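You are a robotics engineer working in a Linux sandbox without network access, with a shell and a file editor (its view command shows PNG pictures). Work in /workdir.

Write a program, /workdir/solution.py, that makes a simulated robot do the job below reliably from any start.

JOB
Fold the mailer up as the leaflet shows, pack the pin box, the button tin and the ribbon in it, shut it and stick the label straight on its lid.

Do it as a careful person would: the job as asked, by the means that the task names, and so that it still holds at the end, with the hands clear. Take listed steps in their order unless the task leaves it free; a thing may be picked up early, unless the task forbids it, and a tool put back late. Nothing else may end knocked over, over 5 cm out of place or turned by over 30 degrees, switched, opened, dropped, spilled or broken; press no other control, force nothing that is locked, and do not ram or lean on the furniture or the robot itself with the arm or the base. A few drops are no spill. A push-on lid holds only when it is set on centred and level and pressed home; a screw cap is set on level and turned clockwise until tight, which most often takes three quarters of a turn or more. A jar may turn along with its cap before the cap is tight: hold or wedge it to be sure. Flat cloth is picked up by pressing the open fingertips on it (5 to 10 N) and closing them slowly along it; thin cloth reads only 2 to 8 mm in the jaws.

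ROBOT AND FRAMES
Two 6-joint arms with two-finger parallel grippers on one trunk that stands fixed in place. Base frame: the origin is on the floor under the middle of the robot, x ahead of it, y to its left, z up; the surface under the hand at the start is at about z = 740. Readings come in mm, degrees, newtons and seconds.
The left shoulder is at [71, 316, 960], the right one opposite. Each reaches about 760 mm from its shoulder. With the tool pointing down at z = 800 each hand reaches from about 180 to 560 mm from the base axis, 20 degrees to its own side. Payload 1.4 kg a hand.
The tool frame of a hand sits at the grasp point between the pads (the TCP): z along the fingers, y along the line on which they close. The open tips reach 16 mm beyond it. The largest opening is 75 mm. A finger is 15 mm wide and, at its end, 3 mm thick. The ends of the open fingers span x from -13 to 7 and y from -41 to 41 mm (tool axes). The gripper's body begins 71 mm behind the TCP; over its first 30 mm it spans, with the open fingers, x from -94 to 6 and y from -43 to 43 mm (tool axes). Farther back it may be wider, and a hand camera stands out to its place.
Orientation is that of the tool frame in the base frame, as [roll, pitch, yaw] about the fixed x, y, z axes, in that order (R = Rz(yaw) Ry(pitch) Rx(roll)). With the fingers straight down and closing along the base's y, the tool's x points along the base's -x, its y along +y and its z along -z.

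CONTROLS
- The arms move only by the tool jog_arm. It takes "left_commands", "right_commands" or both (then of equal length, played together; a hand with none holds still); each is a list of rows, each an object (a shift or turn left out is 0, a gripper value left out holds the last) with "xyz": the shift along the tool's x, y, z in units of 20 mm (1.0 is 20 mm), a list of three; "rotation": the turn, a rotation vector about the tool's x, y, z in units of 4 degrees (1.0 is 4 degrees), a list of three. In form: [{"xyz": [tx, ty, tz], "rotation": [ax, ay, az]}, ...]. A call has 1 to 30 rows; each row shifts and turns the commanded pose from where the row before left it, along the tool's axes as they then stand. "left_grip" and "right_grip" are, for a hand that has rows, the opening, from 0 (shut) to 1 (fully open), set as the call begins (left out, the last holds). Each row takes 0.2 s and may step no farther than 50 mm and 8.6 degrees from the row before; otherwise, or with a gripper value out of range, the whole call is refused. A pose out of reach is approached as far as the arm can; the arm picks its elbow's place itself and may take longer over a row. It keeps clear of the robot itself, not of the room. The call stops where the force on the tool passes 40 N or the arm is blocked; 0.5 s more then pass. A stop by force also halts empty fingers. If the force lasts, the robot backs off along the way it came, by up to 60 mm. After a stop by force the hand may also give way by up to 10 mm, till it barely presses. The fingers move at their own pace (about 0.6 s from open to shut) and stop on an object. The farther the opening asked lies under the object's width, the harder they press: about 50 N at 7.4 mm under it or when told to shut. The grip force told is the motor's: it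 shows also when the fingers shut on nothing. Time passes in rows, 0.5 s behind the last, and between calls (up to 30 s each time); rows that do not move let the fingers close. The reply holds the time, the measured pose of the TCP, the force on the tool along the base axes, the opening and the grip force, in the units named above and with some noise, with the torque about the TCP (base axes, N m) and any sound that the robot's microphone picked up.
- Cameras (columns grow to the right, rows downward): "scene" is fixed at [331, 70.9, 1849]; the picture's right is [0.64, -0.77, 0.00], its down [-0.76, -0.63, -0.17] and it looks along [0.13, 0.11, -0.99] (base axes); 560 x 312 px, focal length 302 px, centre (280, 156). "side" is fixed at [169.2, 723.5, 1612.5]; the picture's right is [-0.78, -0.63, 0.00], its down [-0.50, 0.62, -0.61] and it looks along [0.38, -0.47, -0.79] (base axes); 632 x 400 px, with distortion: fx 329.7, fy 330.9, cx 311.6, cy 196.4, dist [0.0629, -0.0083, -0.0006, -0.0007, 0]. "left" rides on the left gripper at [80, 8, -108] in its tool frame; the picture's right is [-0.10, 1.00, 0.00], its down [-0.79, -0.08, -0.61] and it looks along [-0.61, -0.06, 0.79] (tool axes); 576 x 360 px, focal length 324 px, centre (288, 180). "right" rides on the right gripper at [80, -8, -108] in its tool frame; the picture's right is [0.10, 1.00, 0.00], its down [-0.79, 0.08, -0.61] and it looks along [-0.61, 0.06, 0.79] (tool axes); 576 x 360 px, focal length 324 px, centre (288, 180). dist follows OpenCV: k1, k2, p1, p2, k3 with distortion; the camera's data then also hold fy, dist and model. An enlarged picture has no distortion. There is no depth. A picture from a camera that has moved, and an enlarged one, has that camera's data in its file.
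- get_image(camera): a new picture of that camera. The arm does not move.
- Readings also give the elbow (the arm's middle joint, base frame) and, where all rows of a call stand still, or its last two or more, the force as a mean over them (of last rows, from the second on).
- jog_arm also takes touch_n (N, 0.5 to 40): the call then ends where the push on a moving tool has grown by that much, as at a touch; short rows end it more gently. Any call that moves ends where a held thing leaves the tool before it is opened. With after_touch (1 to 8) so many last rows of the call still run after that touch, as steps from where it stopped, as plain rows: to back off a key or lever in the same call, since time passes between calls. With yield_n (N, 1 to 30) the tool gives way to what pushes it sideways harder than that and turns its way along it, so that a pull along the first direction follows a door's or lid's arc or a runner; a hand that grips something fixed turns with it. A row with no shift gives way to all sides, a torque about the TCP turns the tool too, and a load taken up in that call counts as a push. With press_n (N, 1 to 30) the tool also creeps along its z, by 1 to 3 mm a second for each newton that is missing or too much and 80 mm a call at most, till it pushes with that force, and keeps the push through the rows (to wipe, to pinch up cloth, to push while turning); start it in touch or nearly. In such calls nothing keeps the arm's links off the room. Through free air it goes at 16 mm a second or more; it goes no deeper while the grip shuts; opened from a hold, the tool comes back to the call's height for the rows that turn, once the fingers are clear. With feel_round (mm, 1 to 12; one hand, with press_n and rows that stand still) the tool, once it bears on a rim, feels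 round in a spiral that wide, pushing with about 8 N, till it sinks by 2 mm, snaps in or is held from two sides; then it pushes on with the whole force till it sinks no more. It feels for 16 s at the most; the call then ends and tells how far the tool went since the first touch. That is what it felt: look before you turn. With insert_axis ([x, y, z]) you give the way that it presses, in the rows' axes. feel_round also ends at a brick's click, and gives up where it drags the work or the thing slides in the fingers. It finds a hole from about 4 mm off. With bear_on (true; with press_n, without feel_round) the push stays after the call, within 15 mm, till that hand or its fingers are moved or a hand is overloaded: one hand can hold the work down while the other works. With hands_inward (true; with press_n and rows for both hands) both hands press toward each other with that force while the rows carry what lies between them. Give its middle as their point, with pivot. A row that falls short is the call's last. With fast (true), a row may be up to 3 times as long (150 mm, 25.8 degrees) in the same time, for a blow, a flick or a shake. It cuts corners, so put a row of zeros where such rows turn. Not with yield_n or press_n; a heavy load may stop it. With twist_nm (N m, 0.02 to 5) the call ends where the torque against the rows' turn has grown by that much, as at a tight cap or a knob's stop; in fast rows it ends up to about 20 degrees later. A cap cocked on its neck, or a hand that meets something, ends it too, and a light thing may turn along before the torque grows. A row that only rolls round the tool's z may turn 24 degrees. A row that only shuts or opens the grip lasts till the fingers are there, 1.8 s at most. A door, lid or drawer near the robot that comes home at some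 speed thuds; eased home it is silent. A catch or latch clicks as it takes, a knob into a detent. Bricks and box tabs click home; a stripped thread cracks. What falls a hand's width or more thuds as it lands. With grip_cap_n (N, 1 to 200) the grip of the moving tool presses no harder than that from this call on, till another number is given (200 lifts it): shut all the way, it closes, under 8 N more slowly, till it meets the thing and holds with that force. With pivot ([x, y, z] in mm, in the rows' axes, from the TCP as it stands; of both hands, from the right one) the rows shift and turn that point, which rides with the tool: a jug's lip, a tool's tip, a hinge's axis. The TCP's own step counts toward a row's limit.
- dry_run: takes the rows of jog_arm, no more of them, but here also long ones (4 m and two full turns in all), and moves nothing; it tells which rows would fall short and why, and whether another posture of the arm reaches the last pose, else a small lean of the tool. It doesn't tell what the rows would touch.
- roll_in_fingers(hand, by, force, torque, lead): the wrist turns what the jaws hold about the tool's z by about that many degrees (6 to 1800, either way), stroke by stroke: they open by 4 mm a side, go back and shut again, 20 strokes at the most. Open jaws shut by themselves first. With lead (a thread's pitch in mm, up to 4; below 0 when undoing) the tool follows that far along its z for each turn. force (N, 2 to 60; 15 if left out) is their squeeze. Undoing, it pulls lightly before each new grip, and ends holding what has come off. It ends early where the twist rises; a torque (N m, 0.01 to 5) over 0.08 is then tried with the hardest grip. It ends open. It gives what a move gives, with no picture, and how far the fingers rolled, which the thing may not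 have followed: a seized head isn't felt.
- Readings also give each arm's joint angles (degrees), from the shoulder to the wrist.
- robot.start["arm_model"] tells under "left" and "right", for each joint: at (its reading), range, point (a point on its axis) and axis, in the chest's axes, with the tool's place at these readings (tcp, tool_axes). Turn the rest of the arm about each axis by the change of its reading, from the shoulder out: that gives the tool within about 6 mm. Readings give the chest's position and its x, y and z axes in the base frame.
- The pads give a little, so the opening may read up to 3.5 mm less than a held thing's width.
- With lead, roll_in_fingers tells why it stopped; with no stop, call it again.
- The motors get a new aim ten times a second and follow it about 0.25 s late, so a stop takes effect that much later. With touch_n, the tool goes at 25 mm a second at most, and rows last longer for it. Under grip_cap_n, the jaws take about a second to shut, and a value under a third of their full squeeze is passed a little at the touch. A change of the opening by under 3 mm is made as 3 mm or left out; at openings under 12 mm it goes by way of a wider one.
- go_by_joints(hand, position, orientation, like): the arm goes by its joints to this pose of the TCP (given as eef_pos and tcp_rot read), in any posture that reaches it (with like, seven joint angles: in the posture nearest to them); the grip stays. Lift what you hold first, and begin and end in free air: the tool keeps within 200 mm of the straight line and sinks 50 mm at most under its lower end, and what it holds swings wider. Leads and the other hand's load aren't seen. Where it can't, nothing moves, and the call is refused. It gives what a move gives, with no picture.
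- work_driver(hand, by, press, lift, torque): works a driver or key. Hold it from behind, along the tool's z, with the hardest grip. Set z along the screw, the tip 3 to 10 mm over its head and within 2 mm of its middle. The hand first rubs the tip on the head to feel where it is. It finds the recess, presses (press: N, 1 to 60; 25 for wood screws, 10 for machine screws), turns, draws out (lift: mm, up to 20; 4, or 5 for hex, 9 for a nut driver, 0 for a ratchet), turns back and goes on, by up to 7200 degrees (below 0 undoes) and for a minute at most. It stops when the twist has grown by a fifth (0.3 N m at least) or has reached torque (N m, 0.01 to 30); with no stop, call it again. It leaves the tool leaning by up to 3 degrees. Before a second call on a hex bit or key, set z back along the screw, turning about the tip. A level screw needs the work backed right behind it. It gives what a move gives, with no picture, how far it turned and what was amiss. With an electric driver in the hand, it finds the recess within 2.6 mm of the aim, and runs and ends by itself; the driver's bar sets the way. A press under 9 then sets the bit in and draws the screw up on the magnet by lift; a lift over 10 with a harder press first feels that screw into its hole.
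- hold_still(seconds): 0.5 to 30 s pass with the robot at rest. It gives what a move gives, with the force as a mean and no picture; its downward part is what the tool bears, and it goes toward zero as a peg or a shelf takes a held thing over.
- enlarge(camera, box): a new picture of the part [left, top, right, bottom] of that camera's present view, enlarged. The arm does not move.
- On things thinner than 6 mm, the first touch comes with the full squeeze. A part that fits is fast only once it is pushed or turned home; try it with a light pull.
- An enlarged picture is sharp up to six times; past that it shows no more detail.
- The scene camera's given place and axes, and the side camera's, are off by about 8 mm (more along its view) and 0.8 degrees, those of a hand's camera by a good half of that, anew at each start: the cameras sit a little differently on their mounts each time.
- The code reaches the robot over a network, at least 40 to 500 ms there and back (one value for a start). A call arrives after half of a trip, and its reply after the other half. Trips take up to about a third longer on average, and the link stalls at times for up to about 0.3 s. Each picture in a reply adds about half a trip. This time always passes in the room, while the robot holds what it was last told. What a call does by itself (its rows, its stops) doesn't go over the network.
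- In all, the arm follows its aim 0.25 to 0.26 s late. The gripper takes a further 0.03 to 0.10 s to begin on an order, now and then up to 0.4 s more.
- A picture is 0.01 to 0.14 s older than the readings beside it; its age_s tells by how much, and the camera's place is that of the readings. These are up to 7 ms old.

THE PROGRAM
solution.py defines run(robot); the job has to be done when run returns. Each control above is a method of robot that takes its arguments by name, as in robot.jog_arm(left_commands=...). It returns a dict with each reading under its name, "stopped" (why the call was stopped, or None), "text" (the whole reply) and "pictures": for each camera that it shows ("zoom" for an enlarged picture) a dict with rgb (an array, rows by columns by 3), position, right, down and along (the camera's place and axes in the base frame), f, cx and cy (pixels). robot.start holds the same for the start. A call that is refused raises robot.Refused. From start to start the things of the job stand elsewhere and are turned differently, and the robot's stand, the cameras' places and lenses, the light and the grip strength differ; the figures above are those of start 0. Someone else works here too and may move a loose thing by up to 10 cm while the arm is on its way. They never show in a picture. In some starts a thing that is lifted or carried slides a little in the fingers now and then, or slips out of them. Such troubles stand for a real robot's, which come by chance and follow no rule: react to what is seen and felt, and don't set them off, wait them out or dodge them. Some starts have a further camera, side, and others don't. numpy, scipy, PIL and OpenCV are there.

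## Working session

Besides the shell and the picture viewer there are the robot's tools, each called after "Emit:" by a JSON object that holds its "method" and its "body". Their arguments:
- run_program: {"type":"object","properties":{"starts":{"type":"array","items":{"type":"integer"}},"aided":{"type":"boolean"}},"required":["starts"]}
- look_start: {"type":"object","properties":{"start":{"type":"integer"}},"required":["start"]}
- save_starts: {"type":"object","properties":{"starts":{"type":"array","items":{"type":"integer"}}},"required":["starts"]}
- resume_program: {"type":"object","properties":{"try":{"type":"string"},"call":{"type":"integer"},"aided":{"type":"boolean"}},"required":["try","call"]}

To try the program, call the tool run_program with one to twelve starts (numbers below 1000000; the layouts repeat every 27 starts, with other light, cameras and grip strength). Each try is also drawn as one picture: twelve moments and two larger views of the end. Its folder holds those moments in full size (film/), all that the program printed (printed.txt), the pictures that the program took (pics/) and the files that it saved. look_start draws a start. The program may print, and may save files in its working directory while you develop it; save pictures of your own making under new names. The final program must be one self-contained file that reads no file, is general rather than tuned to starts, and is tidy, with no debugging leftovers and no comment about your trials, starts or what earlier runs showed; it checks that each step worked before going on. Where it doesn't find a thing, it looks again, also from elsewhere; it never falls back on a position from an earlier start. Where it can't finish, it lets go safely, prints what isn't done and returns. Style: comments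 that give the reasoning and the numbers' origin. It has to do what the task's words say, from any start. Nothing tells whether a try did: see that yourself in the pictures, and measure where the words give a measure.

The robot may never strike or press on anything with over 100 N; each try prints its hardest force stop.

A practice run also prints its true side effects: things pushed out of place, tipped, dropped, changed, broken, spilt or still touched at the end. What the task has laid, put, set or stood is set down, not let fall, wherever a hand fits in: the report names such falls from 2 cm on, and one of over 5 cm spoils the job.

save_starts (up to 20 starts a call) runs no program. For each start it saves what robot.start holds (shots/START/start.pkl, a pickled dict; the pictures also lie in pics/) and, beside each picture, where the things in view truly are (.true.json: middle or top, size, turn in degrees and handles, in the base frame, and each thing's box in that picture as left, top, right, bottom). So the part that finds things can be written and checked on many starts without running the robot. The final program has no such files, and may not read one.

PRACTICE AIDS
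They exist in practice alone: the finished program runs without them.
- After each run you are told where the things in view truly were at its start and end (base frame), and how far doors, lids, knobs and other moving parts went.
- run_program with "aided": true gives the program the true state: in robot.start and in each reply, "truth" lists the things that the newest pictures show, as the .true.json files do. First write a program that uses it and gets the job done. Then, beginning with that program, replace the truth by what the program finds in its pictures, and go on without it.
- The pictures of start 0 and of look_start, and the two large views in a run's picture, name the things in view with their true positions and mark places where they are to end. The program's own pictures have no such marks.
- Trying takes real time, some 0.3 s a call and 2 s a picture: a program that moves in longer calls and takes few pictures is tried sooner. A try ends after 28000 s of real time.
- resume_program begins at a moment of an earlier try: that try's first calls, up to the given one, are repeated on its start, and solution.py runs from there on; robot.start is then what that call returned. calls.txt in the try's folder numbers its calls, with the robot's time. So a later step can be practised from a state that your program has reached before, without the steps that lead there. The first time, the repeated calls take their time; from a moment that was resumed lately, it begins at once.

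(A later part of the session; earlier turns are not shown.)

```bash
cd /workdir && cat src/pack.py src/lid.py src/label.py
```

```text
# ---------------------------------------------------------------------------------------------- packing

# In a zigzag (u, v), which leaves room for the fingertips between them and 10 mm for the lid's wings at the ends.
SLOTS = {'pin box': (50, -1), 'button tin': (-47, -4), 'ribbon': (-2, 18)}
GENTLE = 9              # N; several times what these things weigh, and far from denting them


def clasp(foot, toward, tilt, width, roll=0):
    """The jaws around a thing whose foot is at this place, their tips 2 mm above what it stands on."""
    point = (2 + 6 * sin(abs(tilt))) * Z + (2 - 6 * sin(tilt)) * way(toward)
    R = turn(way(toward), roll)
    return Key(foot + R @ point + width / 2 * sin(abs(roll)) * Z, R @ lean(toward, tilt, toward), width)


def tilt_inside(v):
    """Only a hand that leans over the front wall by about this much fits in between that wall and the lid."""
    return 34.5 + 0.45 * v


def out_of_mailer(key):
    return 90 * unit(1.4 * Z - key.R[:, 2])


def put_keys(key, out):
    return [key.moved(out), key.moved(0.6 * out), key.moved(0.25 * out), key] + [key.moved(t * out, width=key.width + 6) for t in (0, 0.5, 1)]


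class Pack(Step):
    """Takes an item into the mailer. If it cannot be gripped as that needs, it is first set down nearer by and turned."""
    tries = 6

    def __init__(self, bench, name):
        super().__init__(bench, 'pack the ' + name)
        self.name, self.size, self.likely, self.tidied = name, ITEMS[name], {}, 0
        self.round = self.size[0] == self.size[1]

    def done(self):
        """In the mailer, and neither where the wings and the flap come down nor in the way of the next item."""
        if self.name not in self.bench.packed:
            return False
        T = self.bench.packed[self.name].T
        half = vec(*self.size) / 2 if self.round else np.abs(T[:3, :3]) @ self.size / 2
        clear = abs(T[0, 3]) + half[0] < 74 and T[1, 3] - half[1] > -39
        in_place = (np.abs(T[:2, 3] - SLOTS[self.name]) < (8, 14)).all() or len(self.bench.packed) == len(ITEMS)
        return clear and in_place or self.tidied >= 2

    def look(self):
        super().look()
        find_items(self.bench, **self.likely)
        self.likely = {}

    def picks(self, bench, arms, tilts, turns):
        def make(turned, tilt):
            inside = self.name in bench.packed
            T = bench.packed[self.name].T if inside else inv(bench.mailer.M) @ self.bench.where(self.name)
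            key = clasp(T[:3, 3], heading(T[:, 0]) + turned, tilt, self.size[turned % 180 == 0], inside * T[0, 3] / 4)
            opened, out = key.moved(0, width=min(75, key.width + (11 if inside else 24))), out_of_mailer(key) if inside else 45 * Z
            return [opened.moved(out), opened.moved(0.5 * out), opened, key, key.moved(out)]

        turns = range(0, 360, 15) if self.round else turns
        return variants(arms, make, [self.name, 'board'], side=1, turned=dict.fromkeys(turns, 0), tilt=tilts)

    def puts_in_mailer(self, arm):
        """Near a side wall the hand leans away from that too, as the fingers thicken upward; the thing then lands on its
        edge and settles by 5 mm. Where no place on the floor is left, it goes on top of the others."""
        def make(place, tilt, roll):
            roll += place[0] / 4
            key = clasp(vec(*place, CARD + self.size[2] * taken(place)), -90 - roll / 3, tilt_inside(place[1]) + tilt, self.size[1], roll)
            return put_keys(key, out_of_mailer(key))

        def taken(place):
            return any(np.hypot(*thing.T[:2, 3] - place) < 22 for name, thing in self.bench.packed.items() if name != self.name)

        places = [(u + du, v + dv) for u, v in SLOTS.values() for du, dv in ((0, 0), (-3, 0), (3, 0), (0, -4), (0, 3))]
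        places = {place: np.hypot(*vec(*place) - SLOTS[self.name]) ** 0.5 + 12 * taken(place) for place in places if abs(place[0]) + self.size[1] / 2 < 72}
        return variants([arm], make, [self.name], side=1, place=places, tilt=around(0, 3, 1, 1, 0.3), roll=around(0, 3, 1, 1))

    def puts_on_table(self, pick):
        """To a free place between the thing and the mailer, and turned so that it can be taken as packing needs it."""
        bench, M = self.bench, self.bench.mailer.M
        start = apply(inv(M), bench.where(self.name)[:3, 3]) * vec(1, 1, 0)
        taken = np.vstack([thing.points for other, thing in bench.things.items() if other != self.name] + [bench.mailer.points(PANELS)])
        spots = [t * start + (1 - t) * vec(np.sign(start[0]) * u, 0, 0) for t in (0.1, 0.3, 0.5) for u in (150, 200, 250, 320)]
        spots = {tuple(spot): 0 for spot in spots if np.linalg.norm((taken - apply(M, spot))[:, :2], axis=1).min() > 55}

        def make(spot, toward):
            return put_keys(clasp(vec(*spot), toward, pick.how['tilt'], pick.keys[3].width), 40 * Z)

        towards = around(-90, 20, 4, 4) if pick.how['turned'] % 180 == 0 else {-140: 0, -40: 0, -160: 1, -20: 1}
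        return variants([pick.arm], make, [self.name], side=1, spot=spots, toward=towards)

    def attempt(self):
        def direct(arm):
            return bench.plan(self.picks(bench, [arm], around(tilt_inside(SLOTS[self.name][1]), 5, 3, 3, 1.5), (0, 180)))

        def anyhow(bench):
            return self.picks(bench, bench.body.arms, around(18, 6, 6, 6, 0.3), (0, 90, 180, 270))

        bench = self.bench
        self.tidied += self.name in bench.packed
        if not bench.packed and not self.made:
            find_items(bench)
        if bench.plan(anyhow(bench))[0] > 12:
            make_room(bench, lambda supposed: supposed.plan(anyhow(supposed)))
        # An arm that reaches far across the other's side has little strength and aim left.
        across = bench.where(self.name)[1, 3] / 60
        score, arm = best_of([(direct(arm)[0] + max(0, arm.side * across), arm) for arm in bench.body.arms])
        staged = NO_PLAN
        if score > 12:
            for first, pick in bench.ranked(anyhow(bench), {}, 3):
                staged = best_of([staged] + [(12 + first + second, pick, put) for second, put in bench.ranked(self.puts_on_table(pick), {})])
        if staged[0] < score:
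            note('staged', *staged[1:]) #dev
            return self.do(*staged[1:])
        put, = make_room(bench, lambda supposed: supposed.plan(self.puts_in_mailer(arm)))
        self.do(*strokes_of(direct(arm)), put)

    def do(self, pick, put):
        bench, arm = self.bench, pick.arm
        bench.rest(bench.body.other(arm))
        bench.approach(pick)
        bench.body.settle(arm)
        T = bench.where(self.name)
        if self.name not in bench.packed:
            seen = bench.inspect(self.name, arm.name, T, 10, 12)
            if seen is None:
                raise Moved(f'the {self.name} was moved')
            # From so low the camera judges well what lies across its view, but not how far off it is.
            across = unit(arm.now[:3, 1] * vec(1, 1, 0))
            T = shifted(T, across * ((seen - T)[:3, 3] @ across))
            bench.note_item(self.name, T)
            pick.revise()
        _, near, around_it, shut, up = pick.keys
        bench.poise(pick, near)
        bench.go(pick, around_it, mm=8)
        bench.go(pick, *[shut] * 7, squeeze=75, grip_cap_n=GENTLE)
        if abs(arm.width - shut.width + 1) > 4:
            raise Trouble(f'the jaws missed the {self.name}')
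        bench.go(pick, up, squeeze=75)
        bench.note_item(self.name, None)
        self.likely = {self.name: put.keys[3].placed(bench.mailer.M, 1)[0] @ inv(shut.placed(bench.mailer.M, 1)[0]) @ T}
        planned = bench.mailer
        try:
            bench.begin(put, load=1)
        except Trouble:
            # Back to where it came from, rather than let it fall.
            pick.keys = [key.moved(0, carried=inv(bench.mailer.M) @ planned.M) for key in put_keys(shut, up.point - shut.point)]
            bench.approach(pick, load=1)
            self.set_down(pick)
            raise
        self.set_down(put)

    def set_down(self, put):
        bench, keys = self.bench, put.keys
        for key in keys[1:3]:
            if put.arm.width < 8:
                raise Trouble(f'the {self.name} slipped out of the jaws')
            bench.poise(put, key, squeeze=75)
        bench.go(put, *[keys[3].moved(-2 * Z, push=-1.5 * Z)] * 2, mm=6, squeeze=75)
        peek(bench, f'down {keys[3].point}', put) #dev
        bench.go(put, *[keys[4].moved(-2 * Z, push=-1.5 * Z)] * 3, *keys[5:])


# ---------------------------------------------------------------------------------------------- shutting

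class FoldWing(Step):
    """Shut fingers sweep a wing in. It has to stay within a few degrees of square, or it lands on the side wall or
    on the contents; its crease has no stop, so the last degrees are made in small steps."""
    NAME = 'right lid wing'

    def __init__(self, bench, arm):
        super().__init__(bench, f'fold the {arm.name} lid wing')
        self.arm, self.loose, self.most = arm, [on_side(self.NAME, arm.side)], 154

    def done(self):
        return self.bench.angle(self.NAME, self.arm.side) > 87 - self.made

    def plan(self, bench):
        lid = np.clip(bench.angle('lid'), 0, 20)
        held = bench.supposing(angles={'lid': lid})
        crease = Crease(held.mailer, self.NAME, self.arm.side, 157, depth=10)

        def make(first, last, tilt, roll):
            def at(deg, radius, share=0):
                toward = np.interp(deg, [0, self.most], [first, last])
                key = crease.key(deg, radius, lean(toward, tilt, toward + roll))
                return key.moved(0, push=share * key.push)
            behind = at(crease.rest, 40).moved(-16 * crease.outward(crease.rest + 90))
            sweep = [at(deg, 41, 0.45) for deg in np.linspace(crease.rest, self.most - 6, 8)]
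            home = [at(deg, radius).moved(0, angles={self.NAME: max(deg, 92)}) for deg, radius in ((125, 40), (95, 41), (65, 46))]
            return [behind.back(45), behind] + sweep + home + [home[-1].back(45)]

        strokes = variants([self.arm], make, [self.NAME], first=around(0, 10, 1, 1), last=around(-25, 10, 2, 1), tilt=around(60, 8, 2, 1), roll=around(0, 30, 3, 0))
        return held.plan_pair(strokes, lambda arm: by_lid(bench, arm, lid, 7))

    def do(self, stroke, holder):
        bench, keys = self.bench, stroke.keys
        with bench.gripped(holder):
            bench.approach(stroke)
            bench.poise(stroke, keys[1])
            bench.go(stroke, *keys[2:10], mm=10)
            self.most += 4
            Crease(bench.mailer, self.NAME, stroke.side, 157, depth=10).urge(bench, stroke, keys[9], self.most)
            bench.go(stroke, *keys[10:], mm=10)
            bench.expect({self.NAME: 93}, stroke.side)


def on_side_wall(arm):
    """Shut fingers press on the top of a side wall, leaning away from the lid's wing."""
    def make(v, toward, tilt):
        down = Key((92, v, 64 + 3 * sin(tilt)), lean(toward, tilt, toward - 90), 0).moved(-3 * cos(tilt) * X)
        return [down.back(45).moved(10 * Z), down.moved(6 * Z), down, down.moved(0, push=-18 * Z, angles={'lid': 60})]

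    return variants([arm], make, list(LATCHED) + ['right lid wing', 'lid'], v=around(-20, 12, 1, 1), toward=around(0, 12, 2, 0), tilt=around(45, 8, 1, 1))


class FoldFlap(Step):
    """The jaws turn the flap forward. The hand can go no lower than level, so the lid is bent back meanwhile."""
    loose = ('tuck flap', 'lid')

    def done(self):
        return self.bench.angle('tuck flap') > 62 - 3 * self.made

    def plan(self, bench):
        def make(u, slant, most):
            turned = [by_flap(u, 226, slant, -0.28 * deg, deg).moved(0, push=vec(0, 1, -2) * deg / 55) for deg in np.linspace(rest, most, 7)[1:]]
            first, last = by_flap(u, 226, slant, bench.angle('lid'), rest), by_flap(u, 226, slant, 0, stays(most))
            opened = [key.moved(0, width=30) for key in (first, last)]
            return [opened[0].back(55), opened[0], first] + turned + [last, opened[1], opened[1].back(50)]

        rest = bench.angle('tuck flap')
        strokes = variants(bench.body.arms, make, ['tuck flap'], u=around(10, 15, 0, 2), slant=around(8, 12, 0, 3), most=around(116, 8, 2, 0, 3))
        return bench.plan_pair(strokes, on_side_wall)

    def do(self, stroke, holder):
        bench, keys = self.bench, stroke.keys
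        with bench.pressed(holder):
            bench.approach(stroke)
            bench.poise(stroke, keys[1])
            bench.pinch(stroke, keys[2])
            bench.go(stroke, *keys[3:9], squeeze=CARD)
            bench.body.wait(SETTING)
            peek(bench, f'{keys[8].point}', stroke) #dev
            bench.go(stroke, keys[9], squeeze=CARD)
            bench.go(stroke, keys[10], *keys[10:])
            bench.expect(keys[-1].angles)


def astride(lid, flap, u, pitch, out=35):
    """One fingertip lies on the lid, 22 mm from the flap's crease, and the other that far out on the flap."""
    A, B = lid_frame(lid), lid_frame(lid, flap)
    a, b = apply(A, (u, 183, 0)), apply(B, (u, 205 + out, 0))
    roll = turn(X, max(-8, heading((a - b)[1:])))
    R = roll @ lean(0, pitch, 0)
    push = np.clip(lid / 20, 0, 2) * A[:3, 2] + max(0, flap - 70) / 20 * B[:3, 2]
    return Key(b + 6 * sin(pitch) * roll[:, 2], R, np.linalg.norm(a - b), finger_toward(R, -roll[:, 1]), push, {'lid': lid, 'tuck flap': flap})


def on_lid(lid, u, pitch, force):
    """The jaws are level, and the rear fingertip presses on the lid."""
    F, R = lid_frame(lid), lean(0, pitch, 0)
    return Key(apply(F, (u, 183, 0)) + 6 * sin(pitch) * Z, R, 40, finger_toward(R, Y), force * F[:3, 2], {'lid': lid, 'tuck flap': 180 - lid})


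class Shut(Step):
    """One finger brings the lid down while the other bends the flap in. The flap clears the front wall only when it is
    bent to 107 degrees, and reaches that wall with the lid at 57. A lid that is not tucked in springs up again."""
    loose, others, flush = ['lid'], [{'lid': lid, 'tuck flap': 72} for lid in (0, 25, 50)], False

    def done(self):
        return self.flush and self.bench.angle('lid') > 84

    def plan(self, bench):
        lid, flap = bench.angle('lid'), bench.angle('tuck flap')

        def make(**how):
            above = astride(lid, flap, out=28, **how).moved(8 * Z, push=0 * Z, width=62)
            keys = [above.moved(vec(0, -25, 50)), above, astride(max(lid, 8), 82, out=32, **how).moved(0, width=62)]
            steps = (20, 88), (32, 90), (44, 92), (45, 102), (46, 112), (47, 122), (55, 122), (63, 122)
            keys += [astride(max(lid, deg), bent, **how) for deg, bent in steps]
            home = [on_lid(max(lid, deg), force=force, **how) for deg, force in ((70, 3), (80, 4), (90, 5), (90, 14))]
            return (keys if lid < 65 else [home[0].back(45), home[0].back(8)]) + home + [home[-1].moved(z * Z, push=0 * Z) for z in (0, 45)]

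        strokes = variants(bench.body.arms, make, ['tuck flap', 'front wall', 'lid'], u=around(0, 20, 0, 2), pitch=around(30, 8, 2, 2))
        return bench.plan_pair(strokes, on_side_wall)

    def do(self, stroke, holder):
        bench, keys = self.bench, stroke.keys
        with bench.pressed(holder):
            bench.approach(stroke)
            bench.poise(stroke, keys[1])
            bench.go(stroke, keys[2], mm=8)
            if not bench.insist(stroke, *keys[3:-6], grip_cap_n=10):
                raise Trouble('the lid met something on its way down')
            for key in keys[-6:-2]:
                bench.go(stroke, key, mm=8)
            # A flap or wing that stood on the contents would leave the fingertip 9 mm higher.
            self.flush = bench.fingertip(stroke, key.finger)[2] < key.point[2] + 4.5
            peek(bench, f'{key.point} {key.push}', stroke, key.finger) #dev
            bench.go(stroke, *keys[-2:], mm=8)
            bench.expect({'lid': 90, 'tuck flap': 90})


# ---------------------------------------------------------------------------------------------- the label

BITE = 13               # how far the jaws reach over the label's free end, of the 20 mm that overhang the feeder
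DROOP = 4               # degrees by which it hangs below the line of the fingers


def by_label(F, y, z, dip, camera, width=0):
    """The fingers point along the label (its frame is F), dipping by dip; the arm does not reach it with level ones."""
    return Key(apply(F, (0, y, z)), F[:3, :3] @ turn(X, -dip) @ axes(Y, camera * X), width)


def on_label(arms, places, width, **ranges):
    """The fingertips press on the label at each of these places (v), lifting in between."""
    def make(toward, tilt, roll):
        R = lean(toward, tilt, toward + roll)
        downs = [Key((0, v, LID_TOP + 6 * sin(tilt)), R, width) for v in places]
        keys = [key for down in downs for key in (down.moved(9 * Z), down, down.moved(0, push=-12 * Z), down, down.moved(9 * Z))]
        return [keys[0].back(45)] + keys + [keys[-1].back(45)]

    return variants(arms, make, ['lid'], **ranges)


def label_on_lid(bench):
    """The label's pose on the lid, or None if it is not seen there."""
    F = bench.mailer.M @ pose(LID_TOP * Z)
    for camera in ('scene', 'left', 'right'):
        T = bench.inspect('label', camera, F, 40)
        if T is not None:
            return inv(F) @ T


class LayLabel(Step):
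    """One hand peels the label off the feeder and lays it on the lid, far end first. The other pins it down there,
    or its glue would keep it on the finger."""
    tries, laid = 3, False

    def done(self):
        return self.laid

    def look(self):
        super().look()
        self.laid = label_on_lid(self.bench) is not None

    def takes(self, T):
        def make(dip, camera, T=T):
            F = inv(self.bench.mailer.M) @ T
            opened = by_label(F, BITE - 40, 0, dip, camera, 30)
            return [opened.back(45), opened] + [by_label(F, BITE - 40 + y, z, dip, camera) for y, z in ((0, 0), (5, 25), (14, 50), (0, 90))]

        strokes = variants(self.bench.body.arms, make, ['label', 'feeder'], side=1, dip=around(30, 5, 0, 6), camera={1: 0, -1: 0.5})
        for stroke in strokes:
            stroke.cost += max(0, stroke.arm.side * T[1, 3] / 40)
        return strokes

    @staticmethod
    def plan_laying(arm, camera, bench):
        def make(dip, camera, slip=np.eye(4)):
            F, free = pose(LID_TOP * Z), 80 - BITE
            touch = vec(38 - free * cos(dip + DROOP), free * sin(dip + DROOP))
            keys = [by_label(F, *place, dip, camera) for place in (touch + (0, 40), touch + (0, 8), touch, (BITE - 38, 19), (BITE - 41, 6))]
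            keys = [key.moved(key.R @ slip[:3, 3], R=key.R @ slip[:3, :3]) for key in keys]
            return keys + [keys[-1].moved(vec(0, v, z), width=10) for v, z in ((0, 3), (-45, 8), (-50, 45))]

        def helpers(other):
            return on_label([other], (25, 2), 0, toward=around(35, 15, 2, 1), tilt=around(38, 8, 1, 1), roll=around(-40, 20, 1, 1))

        return bench.plan_pair(variants([arm], make, ['lid', 'front wall', 'tuck flap'], side=1, dip=around(35, 5, 1, 4), camera={camera: 0}), helpers)

    def attempt(self):
        bench = self.bench
        T = find_label(bench, bench.where('label'))
        take, = strokes_of(bench.plan(self.takes(T)))
        lay, helper = make_room(bench, functools.partial(self.plan_laying, take.arm, take.how['camera']))
        take.revise()
        self.lay(lay, helper, self.peel(take, T))

    def peel(self, take, T):
        """Gives the label's pose in the tool's frame."""
        bench, arm = self.bench, take.arm
        bench.rest(bench.body.other(arm))
        bench.approach(take)
        bench.body.settle(arm)
        T = bench.inspect('label', arm.name, T, 10, 10)
        if T is None:
            raise Moved('the label was moved')
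        take.revise(T=T)
        _, around_it, shut, *peeling = take.keys
        bench.poise(take, around_it)
        bench.go(take, *[shut] * 4)
        bench.go(take, *peeling, mm=4)
        return inv(pose(0 * Z, axes(Y, take.how['camera'] * X))) @ pose(0 * Z, turn(X, -DROOP)) @ pose((40 - BITE) * Y)

    def lay(self, lay, helper, held):
        bench, arm = self.bench, lay.arm
        for _ in range(3):
            try:
                bench.begin(lay, load=40)
                break
            except Moved:
                lay, helper = strokes_of(self.plan_laying(arm, lay.how['camera'], bench))
        bench.body.settle(arm)
        # Against the teal lid the label shows well, and with that how it really sits in the jaws.
        seen = (bench.inspect('label', camera, arm.now @ held, 14, 25) for camera in ('scene', helper.arm.name))
        T = next((T for T in seen if T is not None), None)
        if T is None:
            raise Trouble('the label is not in the jaws')
        lay.revise(slip=held @ inv(T) @ arm.now)
        bench.poise(lay, lay.keys[1])
        bench.go(lay, *lay.keys[2:5], mm=3)
        lpeek(bench, lay, 'down') #dev
        bench.approach(helper)
        bench.poise(helper, helper.keys[1])
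        bench.go(helper, *helper.keys[2:9], mm=4)
        bench.go(lay, *[lay.keys[5]] * 3, lay.keys[6], mm=3)
        bench.go(lay, lay.keys[7])
        bench.go(helper, *helper.keys[9:], mm=8)


class PressLabel(Step):
    """Two fingertips press the label down from end to end."""
    tries, pressed, straight = 2, False, False

    def done(self):
        return self.pressed and self.straight

    def look(self):
        super().look()
        T = label_on_lid(self.bench)
        self.straight = T is not None and abs(wrap(heading(T[:, 0]), 180)) < 8 and np.hypot(*T[:2, 3]) < 15

    def plan(self, bench):
        return bench.plan(on_label(bench.body.arms, (34, 22, 10, -2, -14, -25, -33), 30, toward={-90: 0}, tilt=around(10, 8, 1, 2), roll={0: 0}))

    def do(self, stroke):
        self.bench.begin(stroke)
        self.bench.poise(stroke, stroke.keys[1])
        self.bench.go(stroke, *stroke.keys[2:], mm=8)
        self.pressed = True
```

```bash
cd /workdir && cat src/dev.py dry.py dry1.py ov
```

```text
import pickle, os, sys
DIGITS = 0; WANT = ['F', 'B']
np.set_printoptions(suppress=True, precision=1, linewidth=200)
class Counting:
    def __init__(self, robot): self.r, self.n, self.start, self.Refused = robot, 0, robot.start, robot.Refused
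    def __getattr__(self, k):
        f = getattr(self.r, k)
        def g(**kw):
            self.n += 1
            self.last = f(**kw)
            for t in self.last.get('truth', []): TRUTH[t['name']] = t
            if k in ('jog_arm', 'hold_still', 'go_by_joints'):
                for l in self.last['text'].splitlines():
                    if not (l.startswith(('time', 'chest', 'stops so')) or 'joints allow' in l or any(l.split(':')[0].endswith(e) for e in ('eef_pos', 'tcp_rot', 'force', 'moment', 'width', 'angles', 'elbow'))): print(f'   ({self.n})', l[:250])
            return self.last
        return g
def save(body, tag, **kw):
    r = body.robot; body.wait(); body.robot = None
    pickle.dump(dict(body=body.__dict__ and {k: v for k, v in body.__dict__.items() if k not in ('left', 'right', 'arms')}, left=body.left.__dict__ | {'chain': body.left.chain.__dict__}, right=body.right.__dict__ | {'chain': body.right.chain.__dict__}, n=r.n, start=r.start, **kw), open(f'{tag}.pkl', 'wb'))
    body.robot = r
    print('SAVED', tag, 'call', r.n)
def load(robot, path):
    d = pickle.load(open(path, 'rb'))
    r = Counting(robot); r.n = d['n']; r.start = d['start']
    body = Body(r); body.__dict__.update(d['body']); body.robot = r
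    for a in body.arms:
        ch = a.chain; ch.__dict__.update(d[a.name]['chain']); a.__dict__.update(d[a.name]); a.chain = ch
    return body, d
SHORT = {'floor': 'tip', 'front wall': 'F', 'back wall': 'B', 'lid': 'LID', 'tuck flap': 'T', 'right front ear': 'rfe', 'left front ear': 'lfe', 'right back ear': 'rbe', 'left back ear': 'lbe', 'right outer wall': 'RO', 'left outer wall': 'LO', 'right wall top': 'RT', 'left wall top': 'LT', 'right inner wall': 'RI', 'left inner wall': 'LI', 'right lid wing': 'rw', 'left lid wing': 'lw'}
def true_M(seen):
    a = seen['mailer']; ang = {k: seen['mailer ' + k]['now'] for k in PANELS if 'mailer ' + k in seen}
    def known(k): return k == 'floor' or (k in ang and known(PANELS[k].parent))
    ks = [k for k in ang if known(PANELS[k].parent)]; m = Mailer(np.eye(4), ang)
    def res(x):
        M = on_table(*x); out = [x - vec(*a['centre'][:2], a['yaw'])]
        for k in ks:
            F = M @ m.frames[PANELS[k].parent]; e = apply(inv(F), seen['mailer ' + k]['pivot']) - PANELS[k].hinge
            out.append([e @ PANELS[k].out] + ([e @ PANELS[k].axis] if 'ear' not in k and 'wing' not in k else []))
        return np.concatenate(out)
    return on_table(*least_squares(res, vec(*a['centre'][:2], a['yaw']), loss='soft_l1').x)
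def whence(e):
    import traceback
    return '@' + '>'.join(f.name for f in traceback.extract_tb(e.__traceback__)[2:]) + ' ' + ([f.line for f in traceback.extract_tb(e.__traceback__)][-2:][0] or '')[:70]
def why(s, **kw):
    for k, v in kw.items(): s.why[k] = min(v, s.why.get(k, 99))
def note(what, *strokes):
    for s in strokes: print('  *', what, s.arm.name, s.side, str(getattr(s, 'info', {k: np.round(v).astype(int).tolist() for k, v in s.how.items()})).replace('\n', '').replace('.', '').replace('  ', '').replace("'", ''), ' '.join(f'{k}:{v:.0f}' for k, v in s.why.items() if v < 10))
import time; T0 = time.time(); TRUTH = {}; CORR = np.eye(4); PEEK = True; STOP = None; RESUME = None; SURVEY = None
def announce(step): print(f'== {step.what} #{step.made} call {step.bench.body.robot.n} real {time.time() - T0:.0f} cpu {time.process_time():.0f}')
def angles_text(seen): return ' '.join(f"{v}={seen['mailer ' + k]['now']:.0f}" for k, v in SHORT.items() if 'mailer ' + k in seen and abs(seen['mailer ' + k]['now']) >= 1.5)
def peek(bench, tag, stroke=None, finger=0, at=(0, 30, 50), size=150):
    body, M = bench.body, bench.mailer.M; r = body.robot; s = ''
    if stroke: tag += f' tip {bench.fingertip(stroke, finger)} w {stroke.arm.width} f {M[:3, :3].T @ stroke.arm.felt * vec(stroke.side, 1, 1)}'
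    if PEEK:
        cam = 'side' if 'side' in r.start['pictures'] else 'scene'
        pic = Picture(r.start['pictures'][cam]); p = apply(M, at)
        c = pic.pixels(p); s = size * pic.f / np.linalg.norm(p - pic.T[:3, 3]); k = pic.size[0] / pic.size[1]
        rep = r.enlarge(camera=cam, box=[int(v) for v in np.clip([c[0] - s * k, c[1] - s, c[0] + s * k, c[1] + s], 0, np.tile(pic.size, 2))])
        seen = {t['name']: t for t in rep.get('truth', [])}; s = angles_text(seen)
        if 'mailer' in seen:
            m = seen['mailer']; e = inv(M) @ CORR @ true_M(seen); s += f" | M {e[0, 3]:.1f} {e[1, 3]:.1f} {heading(e[:, 0]):.1f}" + (f" tilt {m['tilt']}" if m['tilt'] else '')
    print(f'  [{r.n}] {tag}: {s}', body.heard[-40:])
def lpeek(bench, stroke, tag): peek(bench, tag, stroke, size=80)
def true_things(th, C=np.eye(4)):
    at = lambda n, z=0: C @ shifted(on_table(*th[n]['centre'][:2], th[n]['yaw']), z * Z)
    out = {n: Thing(at(n, 8), ITEMS[n], 3) for n in ITEMS}
    a, b = (vec(*th[n]['centre']) for n in ('button tin', 'ribbon'))
    out['board'] = Thing(C @ on_table(*(a + b)[:2] / 2, heading(b - a) + 90), (100, 230, 8), 4)
    out['feeder'] = Thing(at('label') @ pose(47 * Y), SIZES['feeder']); out['label'] = Thing(at('label', 75), SIZES['label'])
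    return out
def things_of(i, C=np.eye(4)):
    import json, glob
    return true_things({t['name']: t for t in json.load(open(glob.glob(f'/workdir/shots/{i}/pics/*scene.true.json')[0]))['things']}, C)
def true_mailer(guess):
    return Mailer(CORR @ true_M(TRUTH), {**guess.angles, 'floor': TRUTH['mailer']['tilt'] or 0, **{k: TRUTH['mailer ' + k]['now'] for k in SHORT if 'mailer ' + k in TRUTH}})
def compare(m, t):
    e = inv(t.M) @ m.M
    return f"err {e[0, 3]:.1f} {e[1, 3]:.1f} {heading(e[:, 0]):.1f} | " + ' '.join(f'{v}={m.angles[k]:.0f}' + (f'({t.angles[k]:.0f})' if abs(m.angles[k] - t.angles[k]) > 2.5 else '') for k, v in SHORT.items() if max(abs(m.angles[k]), abs(t.angles[k])) > 3)
def slim(p): return {k: v for k, v in p.__dict__.items() if k not in ('edges', 'evidence', 'logs')}
def surveyed(bench, guesses, loose, pics, share):
    t = true_mailer(bench.mailer) if 'mailer' in TRUTH else bench.mailer; n = bench.body.robot.n
    pickle.dump(dict(guess=(guesses[0].M, guesses[0].angles), others=[g.angles for g in guesses[1:]], true=(t.M, t.angles), found=(bench.mailer.M, bench.mailer.angles), loose=loose, pics=[slim(p) for p in pics]), open(f'v{n:04d}.pkl', 'wb'))
    text = compare(bench.mailer, t)
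    print(f'  <{n}> {share:.2f} at {bench.mailer.M[:2, 3].round()} {heading(bench.mailer.M[:, 0]):.0f}', text if len(pics) > 2 else text.split('|')[0])
    for k in [k for k in TRUTH if k.startswith('mailer ')]: del TRUTH[k]
def inspected(bench, name, camera, outline, x, score):
    T, t, e = outline.placed(x), TRUTH.get('parts board' if name == 'board' else name), ''
    if t: e = f"err {(T[:3, 3] - apply(CORR, t['centre']))[:2]} {wrap(heading(T[:, 0]) - t['yaw'] - heading(CORR[:, 0]), 180) * (not outline.round):.1f}"
    pickle.dump(dict(name=name, F=outline.F, x=x, pic=slim(outline.pic), true=t and apply(CORR, t['centre'])), open(f'i{bench.body.robot.n:04d}.pkl', 'wb'))
    print(f'  ({bench.body.robot.n}) {name} {camera} {score:.2f} at {T[:3, 3].round()} by {x}', e)
def calibrated(bench, pic, m):
    global CORR
    if 'mailer' in TRUTH: CORR = bench.mailer.M @ inv(true_M(TRUTH))
    print('scene', round(RIM.agreement(bench.mailer, [bench.body.overhead], [pic], 2) / len(pic.edges[0]), 2), (inv(pic.T) @ bench.body.overhead)[:3, 3], 'corr', apply(CORR, bench.mailer.M[:3, 3]) - bench.mailer.M[:3, 3], round(heading(CORR[:, 0]), 2))
def checkpoint(bench, steps):
    k = len(leaflet(bench)[:STOP]) - len(steps); f = lambda d: {n: (t.T, t.size, t.berth) for n, t in d.items()}
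    save(bench.body, f'k{k:02d}', k=k, M=bench.mailer.M, angles=bench.mailer.angles, things=f(bench.things), packed=f(bench.packed), table=bench.table, span=bench.span, corr=CORR)
def begin_dev(bench, robot):
    global CORR, get_ready
    if not RESUME: return bench, 0
    body, d = load(robot.r, '/workdir/runs/' + RESUME); bench = Bench(body); bench.ground = TABLE
    bench.mailer, bench.table, CORR = Mailer(d['M'], d['angles']), d['table'], d['corr']
    bench.things, bench.packed = ({n: Thing(*v) for n, v in d[k].items()} for k in ('things', 'packed'))
    bench.span = d['span']
    if SURVEY:
        bench.mailer = Mailer(*pickle.load(open(f"/workdir/runs/{RESUME.split('/')[0]}/v{SURVEY:04d}.pkl", 'rb'))['found'])
        body.robot.n = SURVEY; body.wait(); body.anchor(*body.arms)
        for a in body.arms: a.resync()
    get_ready = lambda bench: None
    return bench, d['k']
def to_log():
    import builtins
    global print
    def print(*a):
        with open('log.txt', 'a') as f: builtins.print(*a, file=f)
        if str(a[0]).startswith(('Done', 'Stopped')): builtins.print(str(a[0]).split('\n')[0])
import sys,io,contextlib,os,time,pickle,multiprocessing as mp
os.environ['OMP_NUM_THREADS']='1'
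exec(compile(open(os.environ.get('SOL','/workdir/solution.py')).read(),os.environ.get('SOL','/workdir/solution.py'),'exec'))
os.makedirs('/tmp/dry',exist_ok=True); os.chdir('/tmp/dry')
LAY=pickle.load(open('/workdir/lay.pkl','rb')); rng=np.random.default_rng(int(os.environ.get('SEED',0)))
class Fake:
    class Refused(Exception): pass
    def __init__(s,i): s.start=pickle.load(open(f'/workdir/shots/{i}/start.pkl','rb')); s.i=i; s.rows=0; s.hold=2.3
    def rep(s):
        r={'stopped':None,'text':'heard click','time':0}
        for a in s.bench.body.arms:
            T=a.chain.fk(a.aim_q);a.wanted=a.aim_q;n=a.name
            r.update({n+'_eef_pos':T[:3,3],n+'_tcp_rot':Rot.from_matrix(T[:3,:3]).as_euler('xyz',degrees=True),n+'_joint angles':np.insert(a.aim_q,2,0),n+'_force':np.zeros(3),n+'_width':max(s.hold,a.grip*75)})
        return r
    def jog_arm(s,**k):
        s.rows+=len(k.get('left_commands') or k['right_commands'])+3
        if 'grip_cap_n' in k: s.hold=s.w if k['grip_cap_n']==GENTLE else 2.3
        return s.rep()
    def hold_still(s,**k): return s.rep()
class Counting(Counting):
    def __getattr__(s,k): s.n+=1; return getattr(s.r,k)
def get_ready(b):
    f=b.body.robot.r; f.bench=b; M,b.table,foot=LAY[f.i]; b.mailer=Mailer(M); b.things=things_of(f.i)
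    b.things['leaflet']=Thing(foot@pose(10*Y,turn(X,-25)),(520,10,330),16)
    b.widen(*[y for y in range(-900,900,10) if b.on_top(450,y)],*b.things['feeder'].T[1,3]+(-150,150),*[b.things[n].T[1,3]+100 for n in ITEMS])
    b.rest(*b.body.arms)
    if os.environ.get('CAL'):
        for arm in b.body.arms:
            for q in view_postures(b,arm): b.travel(arm,q,75)
            b.rest(arm)
        list(b.viewpoints())
    b.ground=TABLE; b.table=cv2.convexHull(np.float32(np.vstack([b.table[:,0]]+[t.points[t.points[:,2]<TABLE+15,:2] for t in b.things.values()])))
def see(b,cams,loose=(),others=()):
    if 'lid' in loose and 'back wall' in loose:
        b.mailer=Mailer(b.mailer.M@pose(np.r_[rng.normal(size=2)*8,0],turn(Z,rng.normal()*5)),b.mailer.angles)
    if len(cams)>2: print('  <>',b.mailer.M[:2,3].round(),round(heading(b.mailer.M[:,0])),compare(b.mailer,b.mailer).split('|')[1][:50])
    return 0,1
Bench.see=see
_go=Bench.go
def go(b,s,*keys,**k): b.body.robot.r.w=keys[0].width-1; return _go(b,s,*keys,**k)
Bench.go=go
Bench.inspect=lambda b,name,cam,T,*a,**k: T
def find_label(b,likely): return b.standing('label',likely)
def peek(*a,**k): pass
to_log=lpeek=checkpoint=peek; RESUME=None; STOP=int(os.environ['STOP']) if 'STOP' in os.environ else None
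def one(i):
    global rng; rng=np.random.default_rng([int(os.environ.get("SEED",0)),i]); out=io.StringIO(); t0=time.time(); f=Fake(i)
    with contextlib.redirect_stdout(out):
        try: run(f)
        except Exception: import traceback; print('Stopped',traceback.format_exc())
    s=out.getvalue(); open(f'/tmp/dry/{i}.txt','w').write(s)
    sc=[float(x) for x in re.findall(r'\* ([\d.]+) ',s)]
    return f"{i}: {time.time()-t0:.0f}s calls {f.bench.body.robot.n} sim {f.rows/5:.0f}s moves {s.count('* move')} tries {s.count('== ')} troubles {s.count('TROUBLE')} staged {s.count('staged')//2} "+' '.join(l[:140] for l in s.splitlines() if l.startswith('Stopped'))
if __name__=='__main__':
    ids=[int(a) for a in sys.argv[1:]] or range(27)
    for r in mp.Pool(2).imap_unordered(one,ids): print(r,flush=True)
# dry1.py run survey_call step_index [stop]: kinematic run from a saved survey
import sys; A=sys.argv[1:]; sys.argv=sys.argv[:1]; __name__='x'
exec(open('/workdir/dry.py').read())
import glob
def state(run,n):
    ks=[(pickle.load(open(f,'rb'))['n'],f) for f in glob.glob(f'/workdir/runs/{run}/k*.pkl')]
    f=Fake(int(run.split('start')[1])%27); path=max(k for k in ks if k[0]<=n+1)[1]; f.start=pickle.load(open(path,'rb'))['start']
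    body,d=load(f,path); b=Bench(body); b.ground=TABLE; b.span=d['span']; b.table=d['table']; f.bench=b
    b.things,b.packed=({n: Thing(*v) for n, v in d[k].items()} for k in ('things', 'packed'))
    b.mailer=Mailer(*pickle.load(open(f'/workdir/runs/{run}/v{n:04d}.pkl','rb'))['found']); return b
if A:
    b=state(A[0],int(A[1]))
    for st in leaflet(b)[int(A[2]):int(A[3]) if A[3:] else int(A[2])+1]:
        try: st.achieve()
        except Trouble as e: print('Stopped',e); break
#!/usr/bin/env python3
import sys,glob,re
AB=[('lift the ','^'),('fold up the back wall','B'),('fold up the front wall','F'),('fold in the ',''),('right ','r'),('left ','l'),('back ear','be'),('front ear','fe'),('raise the ','up.'),('side',''),('roll the ','roll.'),('inner wall over',''),('inner wall','I'),('pack the ',''),('button ',''),(' box',''),('fold the ',''),('lid wing','w'),('tuck ',''),(' the lid',''),('lay the label on','lay'),('stick the label down straight','press')]
for f in sorted(glob.glob(f'/workdir/runs/{sys.argv[1]}*/log.txt')):
    out=[]; last=''
    for l in open(f):
        if l.startswith('=='):
            w=l[3:l.index('#')].strip()
            for a,b in AB: w=w.replace(a,b)
            m=re.search(r' B=(\d+)',last)
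            out.append(w+(f'[B{m[1]}]' if m and w.startswith('roll.r') else ''))
        elif '* move' in l: out.append('>')
        elif 'staged' in l: out.append('s')
        elif 'TROUBLE' in l: out.append('!('+l.split('TROUBLE')[1].strip()[:36]+')')
        elif re.search(r'the force|out of reach|blocked|thud',l): out.append('!!'+l.strip()[:60])
        elif l.startswith(('Done','Stopped')): out.append(l.strip()[:70 if l[0]=='S' else 4])
        elif l.startswith('  <') and '|' in l: last=l
        elif l.startswith('calibrated'): out.append('c'+l.split()[-1])
    print(f.split('/')[-2][9:],' '.join(out).replace(' >','>'))
```

```bash
cd /workdir && cp -r src old/src_090 && cat ed.py && grep -n "SIZES\b.*=\|^ITEMS" src/*.py | head && grep -n "span\|widen" src/*.py *.py | grep -v "^solution\|self.span -\|self.span +\|self.span,\|^src/fold" | cut -c1-170
```

```text
def sub(f,*pairs):
    f='/workdir/src/'+f+'.py' if '.' not in f else f
    s=open(f).read()
    for a,b in zip(pairs[::2],pairs[1::2]):
        assert s.count(a)==1,(f,a,s.count(a))
        s=s.replace(a,b)
    open(f,'w').write(s)
src/cal.py:73:    bench.things.update(label=Thing(T, SIZES['label']), feeder=Thing(T @ pose(vec(0, 47, -SIZES['feeder'][2])), SIZES['feeder']))
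src/dev.py:70:    out['feeder'] = Thing(at('label') @ pose(47 * Y), SIZES['feeder']); out['label'] = Thing(at('label', 75), SIZES['label'])
src/find.py:5:ITEMS = {'pin box': (56, 36, 16), 'button tin': (45, 45, 16), 'ribbon': (48, 48, 16)}
src/find.py:6:SIZES = {**ITEMS, 'label': (55, 80, 0), 'board': (100, 230, 8), 'feeder': (120, 110, 75)}
src/work.py:321:        height = SIZES['feeder'][2] if name == 'label' else CARD if over(self.mailer.M, (186, 98)) else SIZES['board'][2] * on_board
src/cal.py:33:                bench.widen(*[y for y in range(-900, 900, 10) if bench.on_top(450, y)])
src/cal.py:74:    bench.widen(*bench.things['feeder'].T[1, 3] + (-150, 150))
src/dev.py:98:    save(bench.body, f'k{k:02d}', k=k, M=bench.mailer.M, angles=bench.mailer.angles, things=f(bench.things), packed=f(bench.packed), table=bench.table, span
src/dev.py:105:    bench.span = d['span']
src/plan.py:23:    def __init__(self, things, mailer, ground, span, touch, other):
src/plan.py:35:               'walls': (np.minimum(pts[:, 1] - self.span[0], self.span[1] - pts[:, 1]) - radii).min() + 40}
src/work.py:86:        self.span = (-380, 380)                 # in y; a wall may stand close beyond the trunk and the table, as far as that is seen
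src/work.py:114:            self.widen(*T[1, 3] + (-100, 100))
src/work.py:119:    def widen(self, *ys):
src/work.py:216:        y = np.clip(0.6 * self.mailer.M[1, 3] - 490 * arm.side, self.span[0] + 20, self.span[1] - 20)
dry.py:25:    b.widen(*[y for y in range(-900,900,10) if b.on_top(450,y)],*b.things['feeder'].T[1,3]+(-150,150),*[b.things[n].T[1,3]+100 for n in ITEMS])
dry1.py:8:    body,d=load(f,path); b=Bench(body); b.ground=TABLE; b.span=d['span']; b.table=d['table']; f.bench=b
off.py:7:    body,d=load(R0,'/workdir/runs/'+path); b=Bench(body); b.ground=TABLE; b.span=d['span']; b.table=d['table']
t6.py:6:    b.widen(*[y for y in range(-900,900,10) if b.on_top(450,y)])
```

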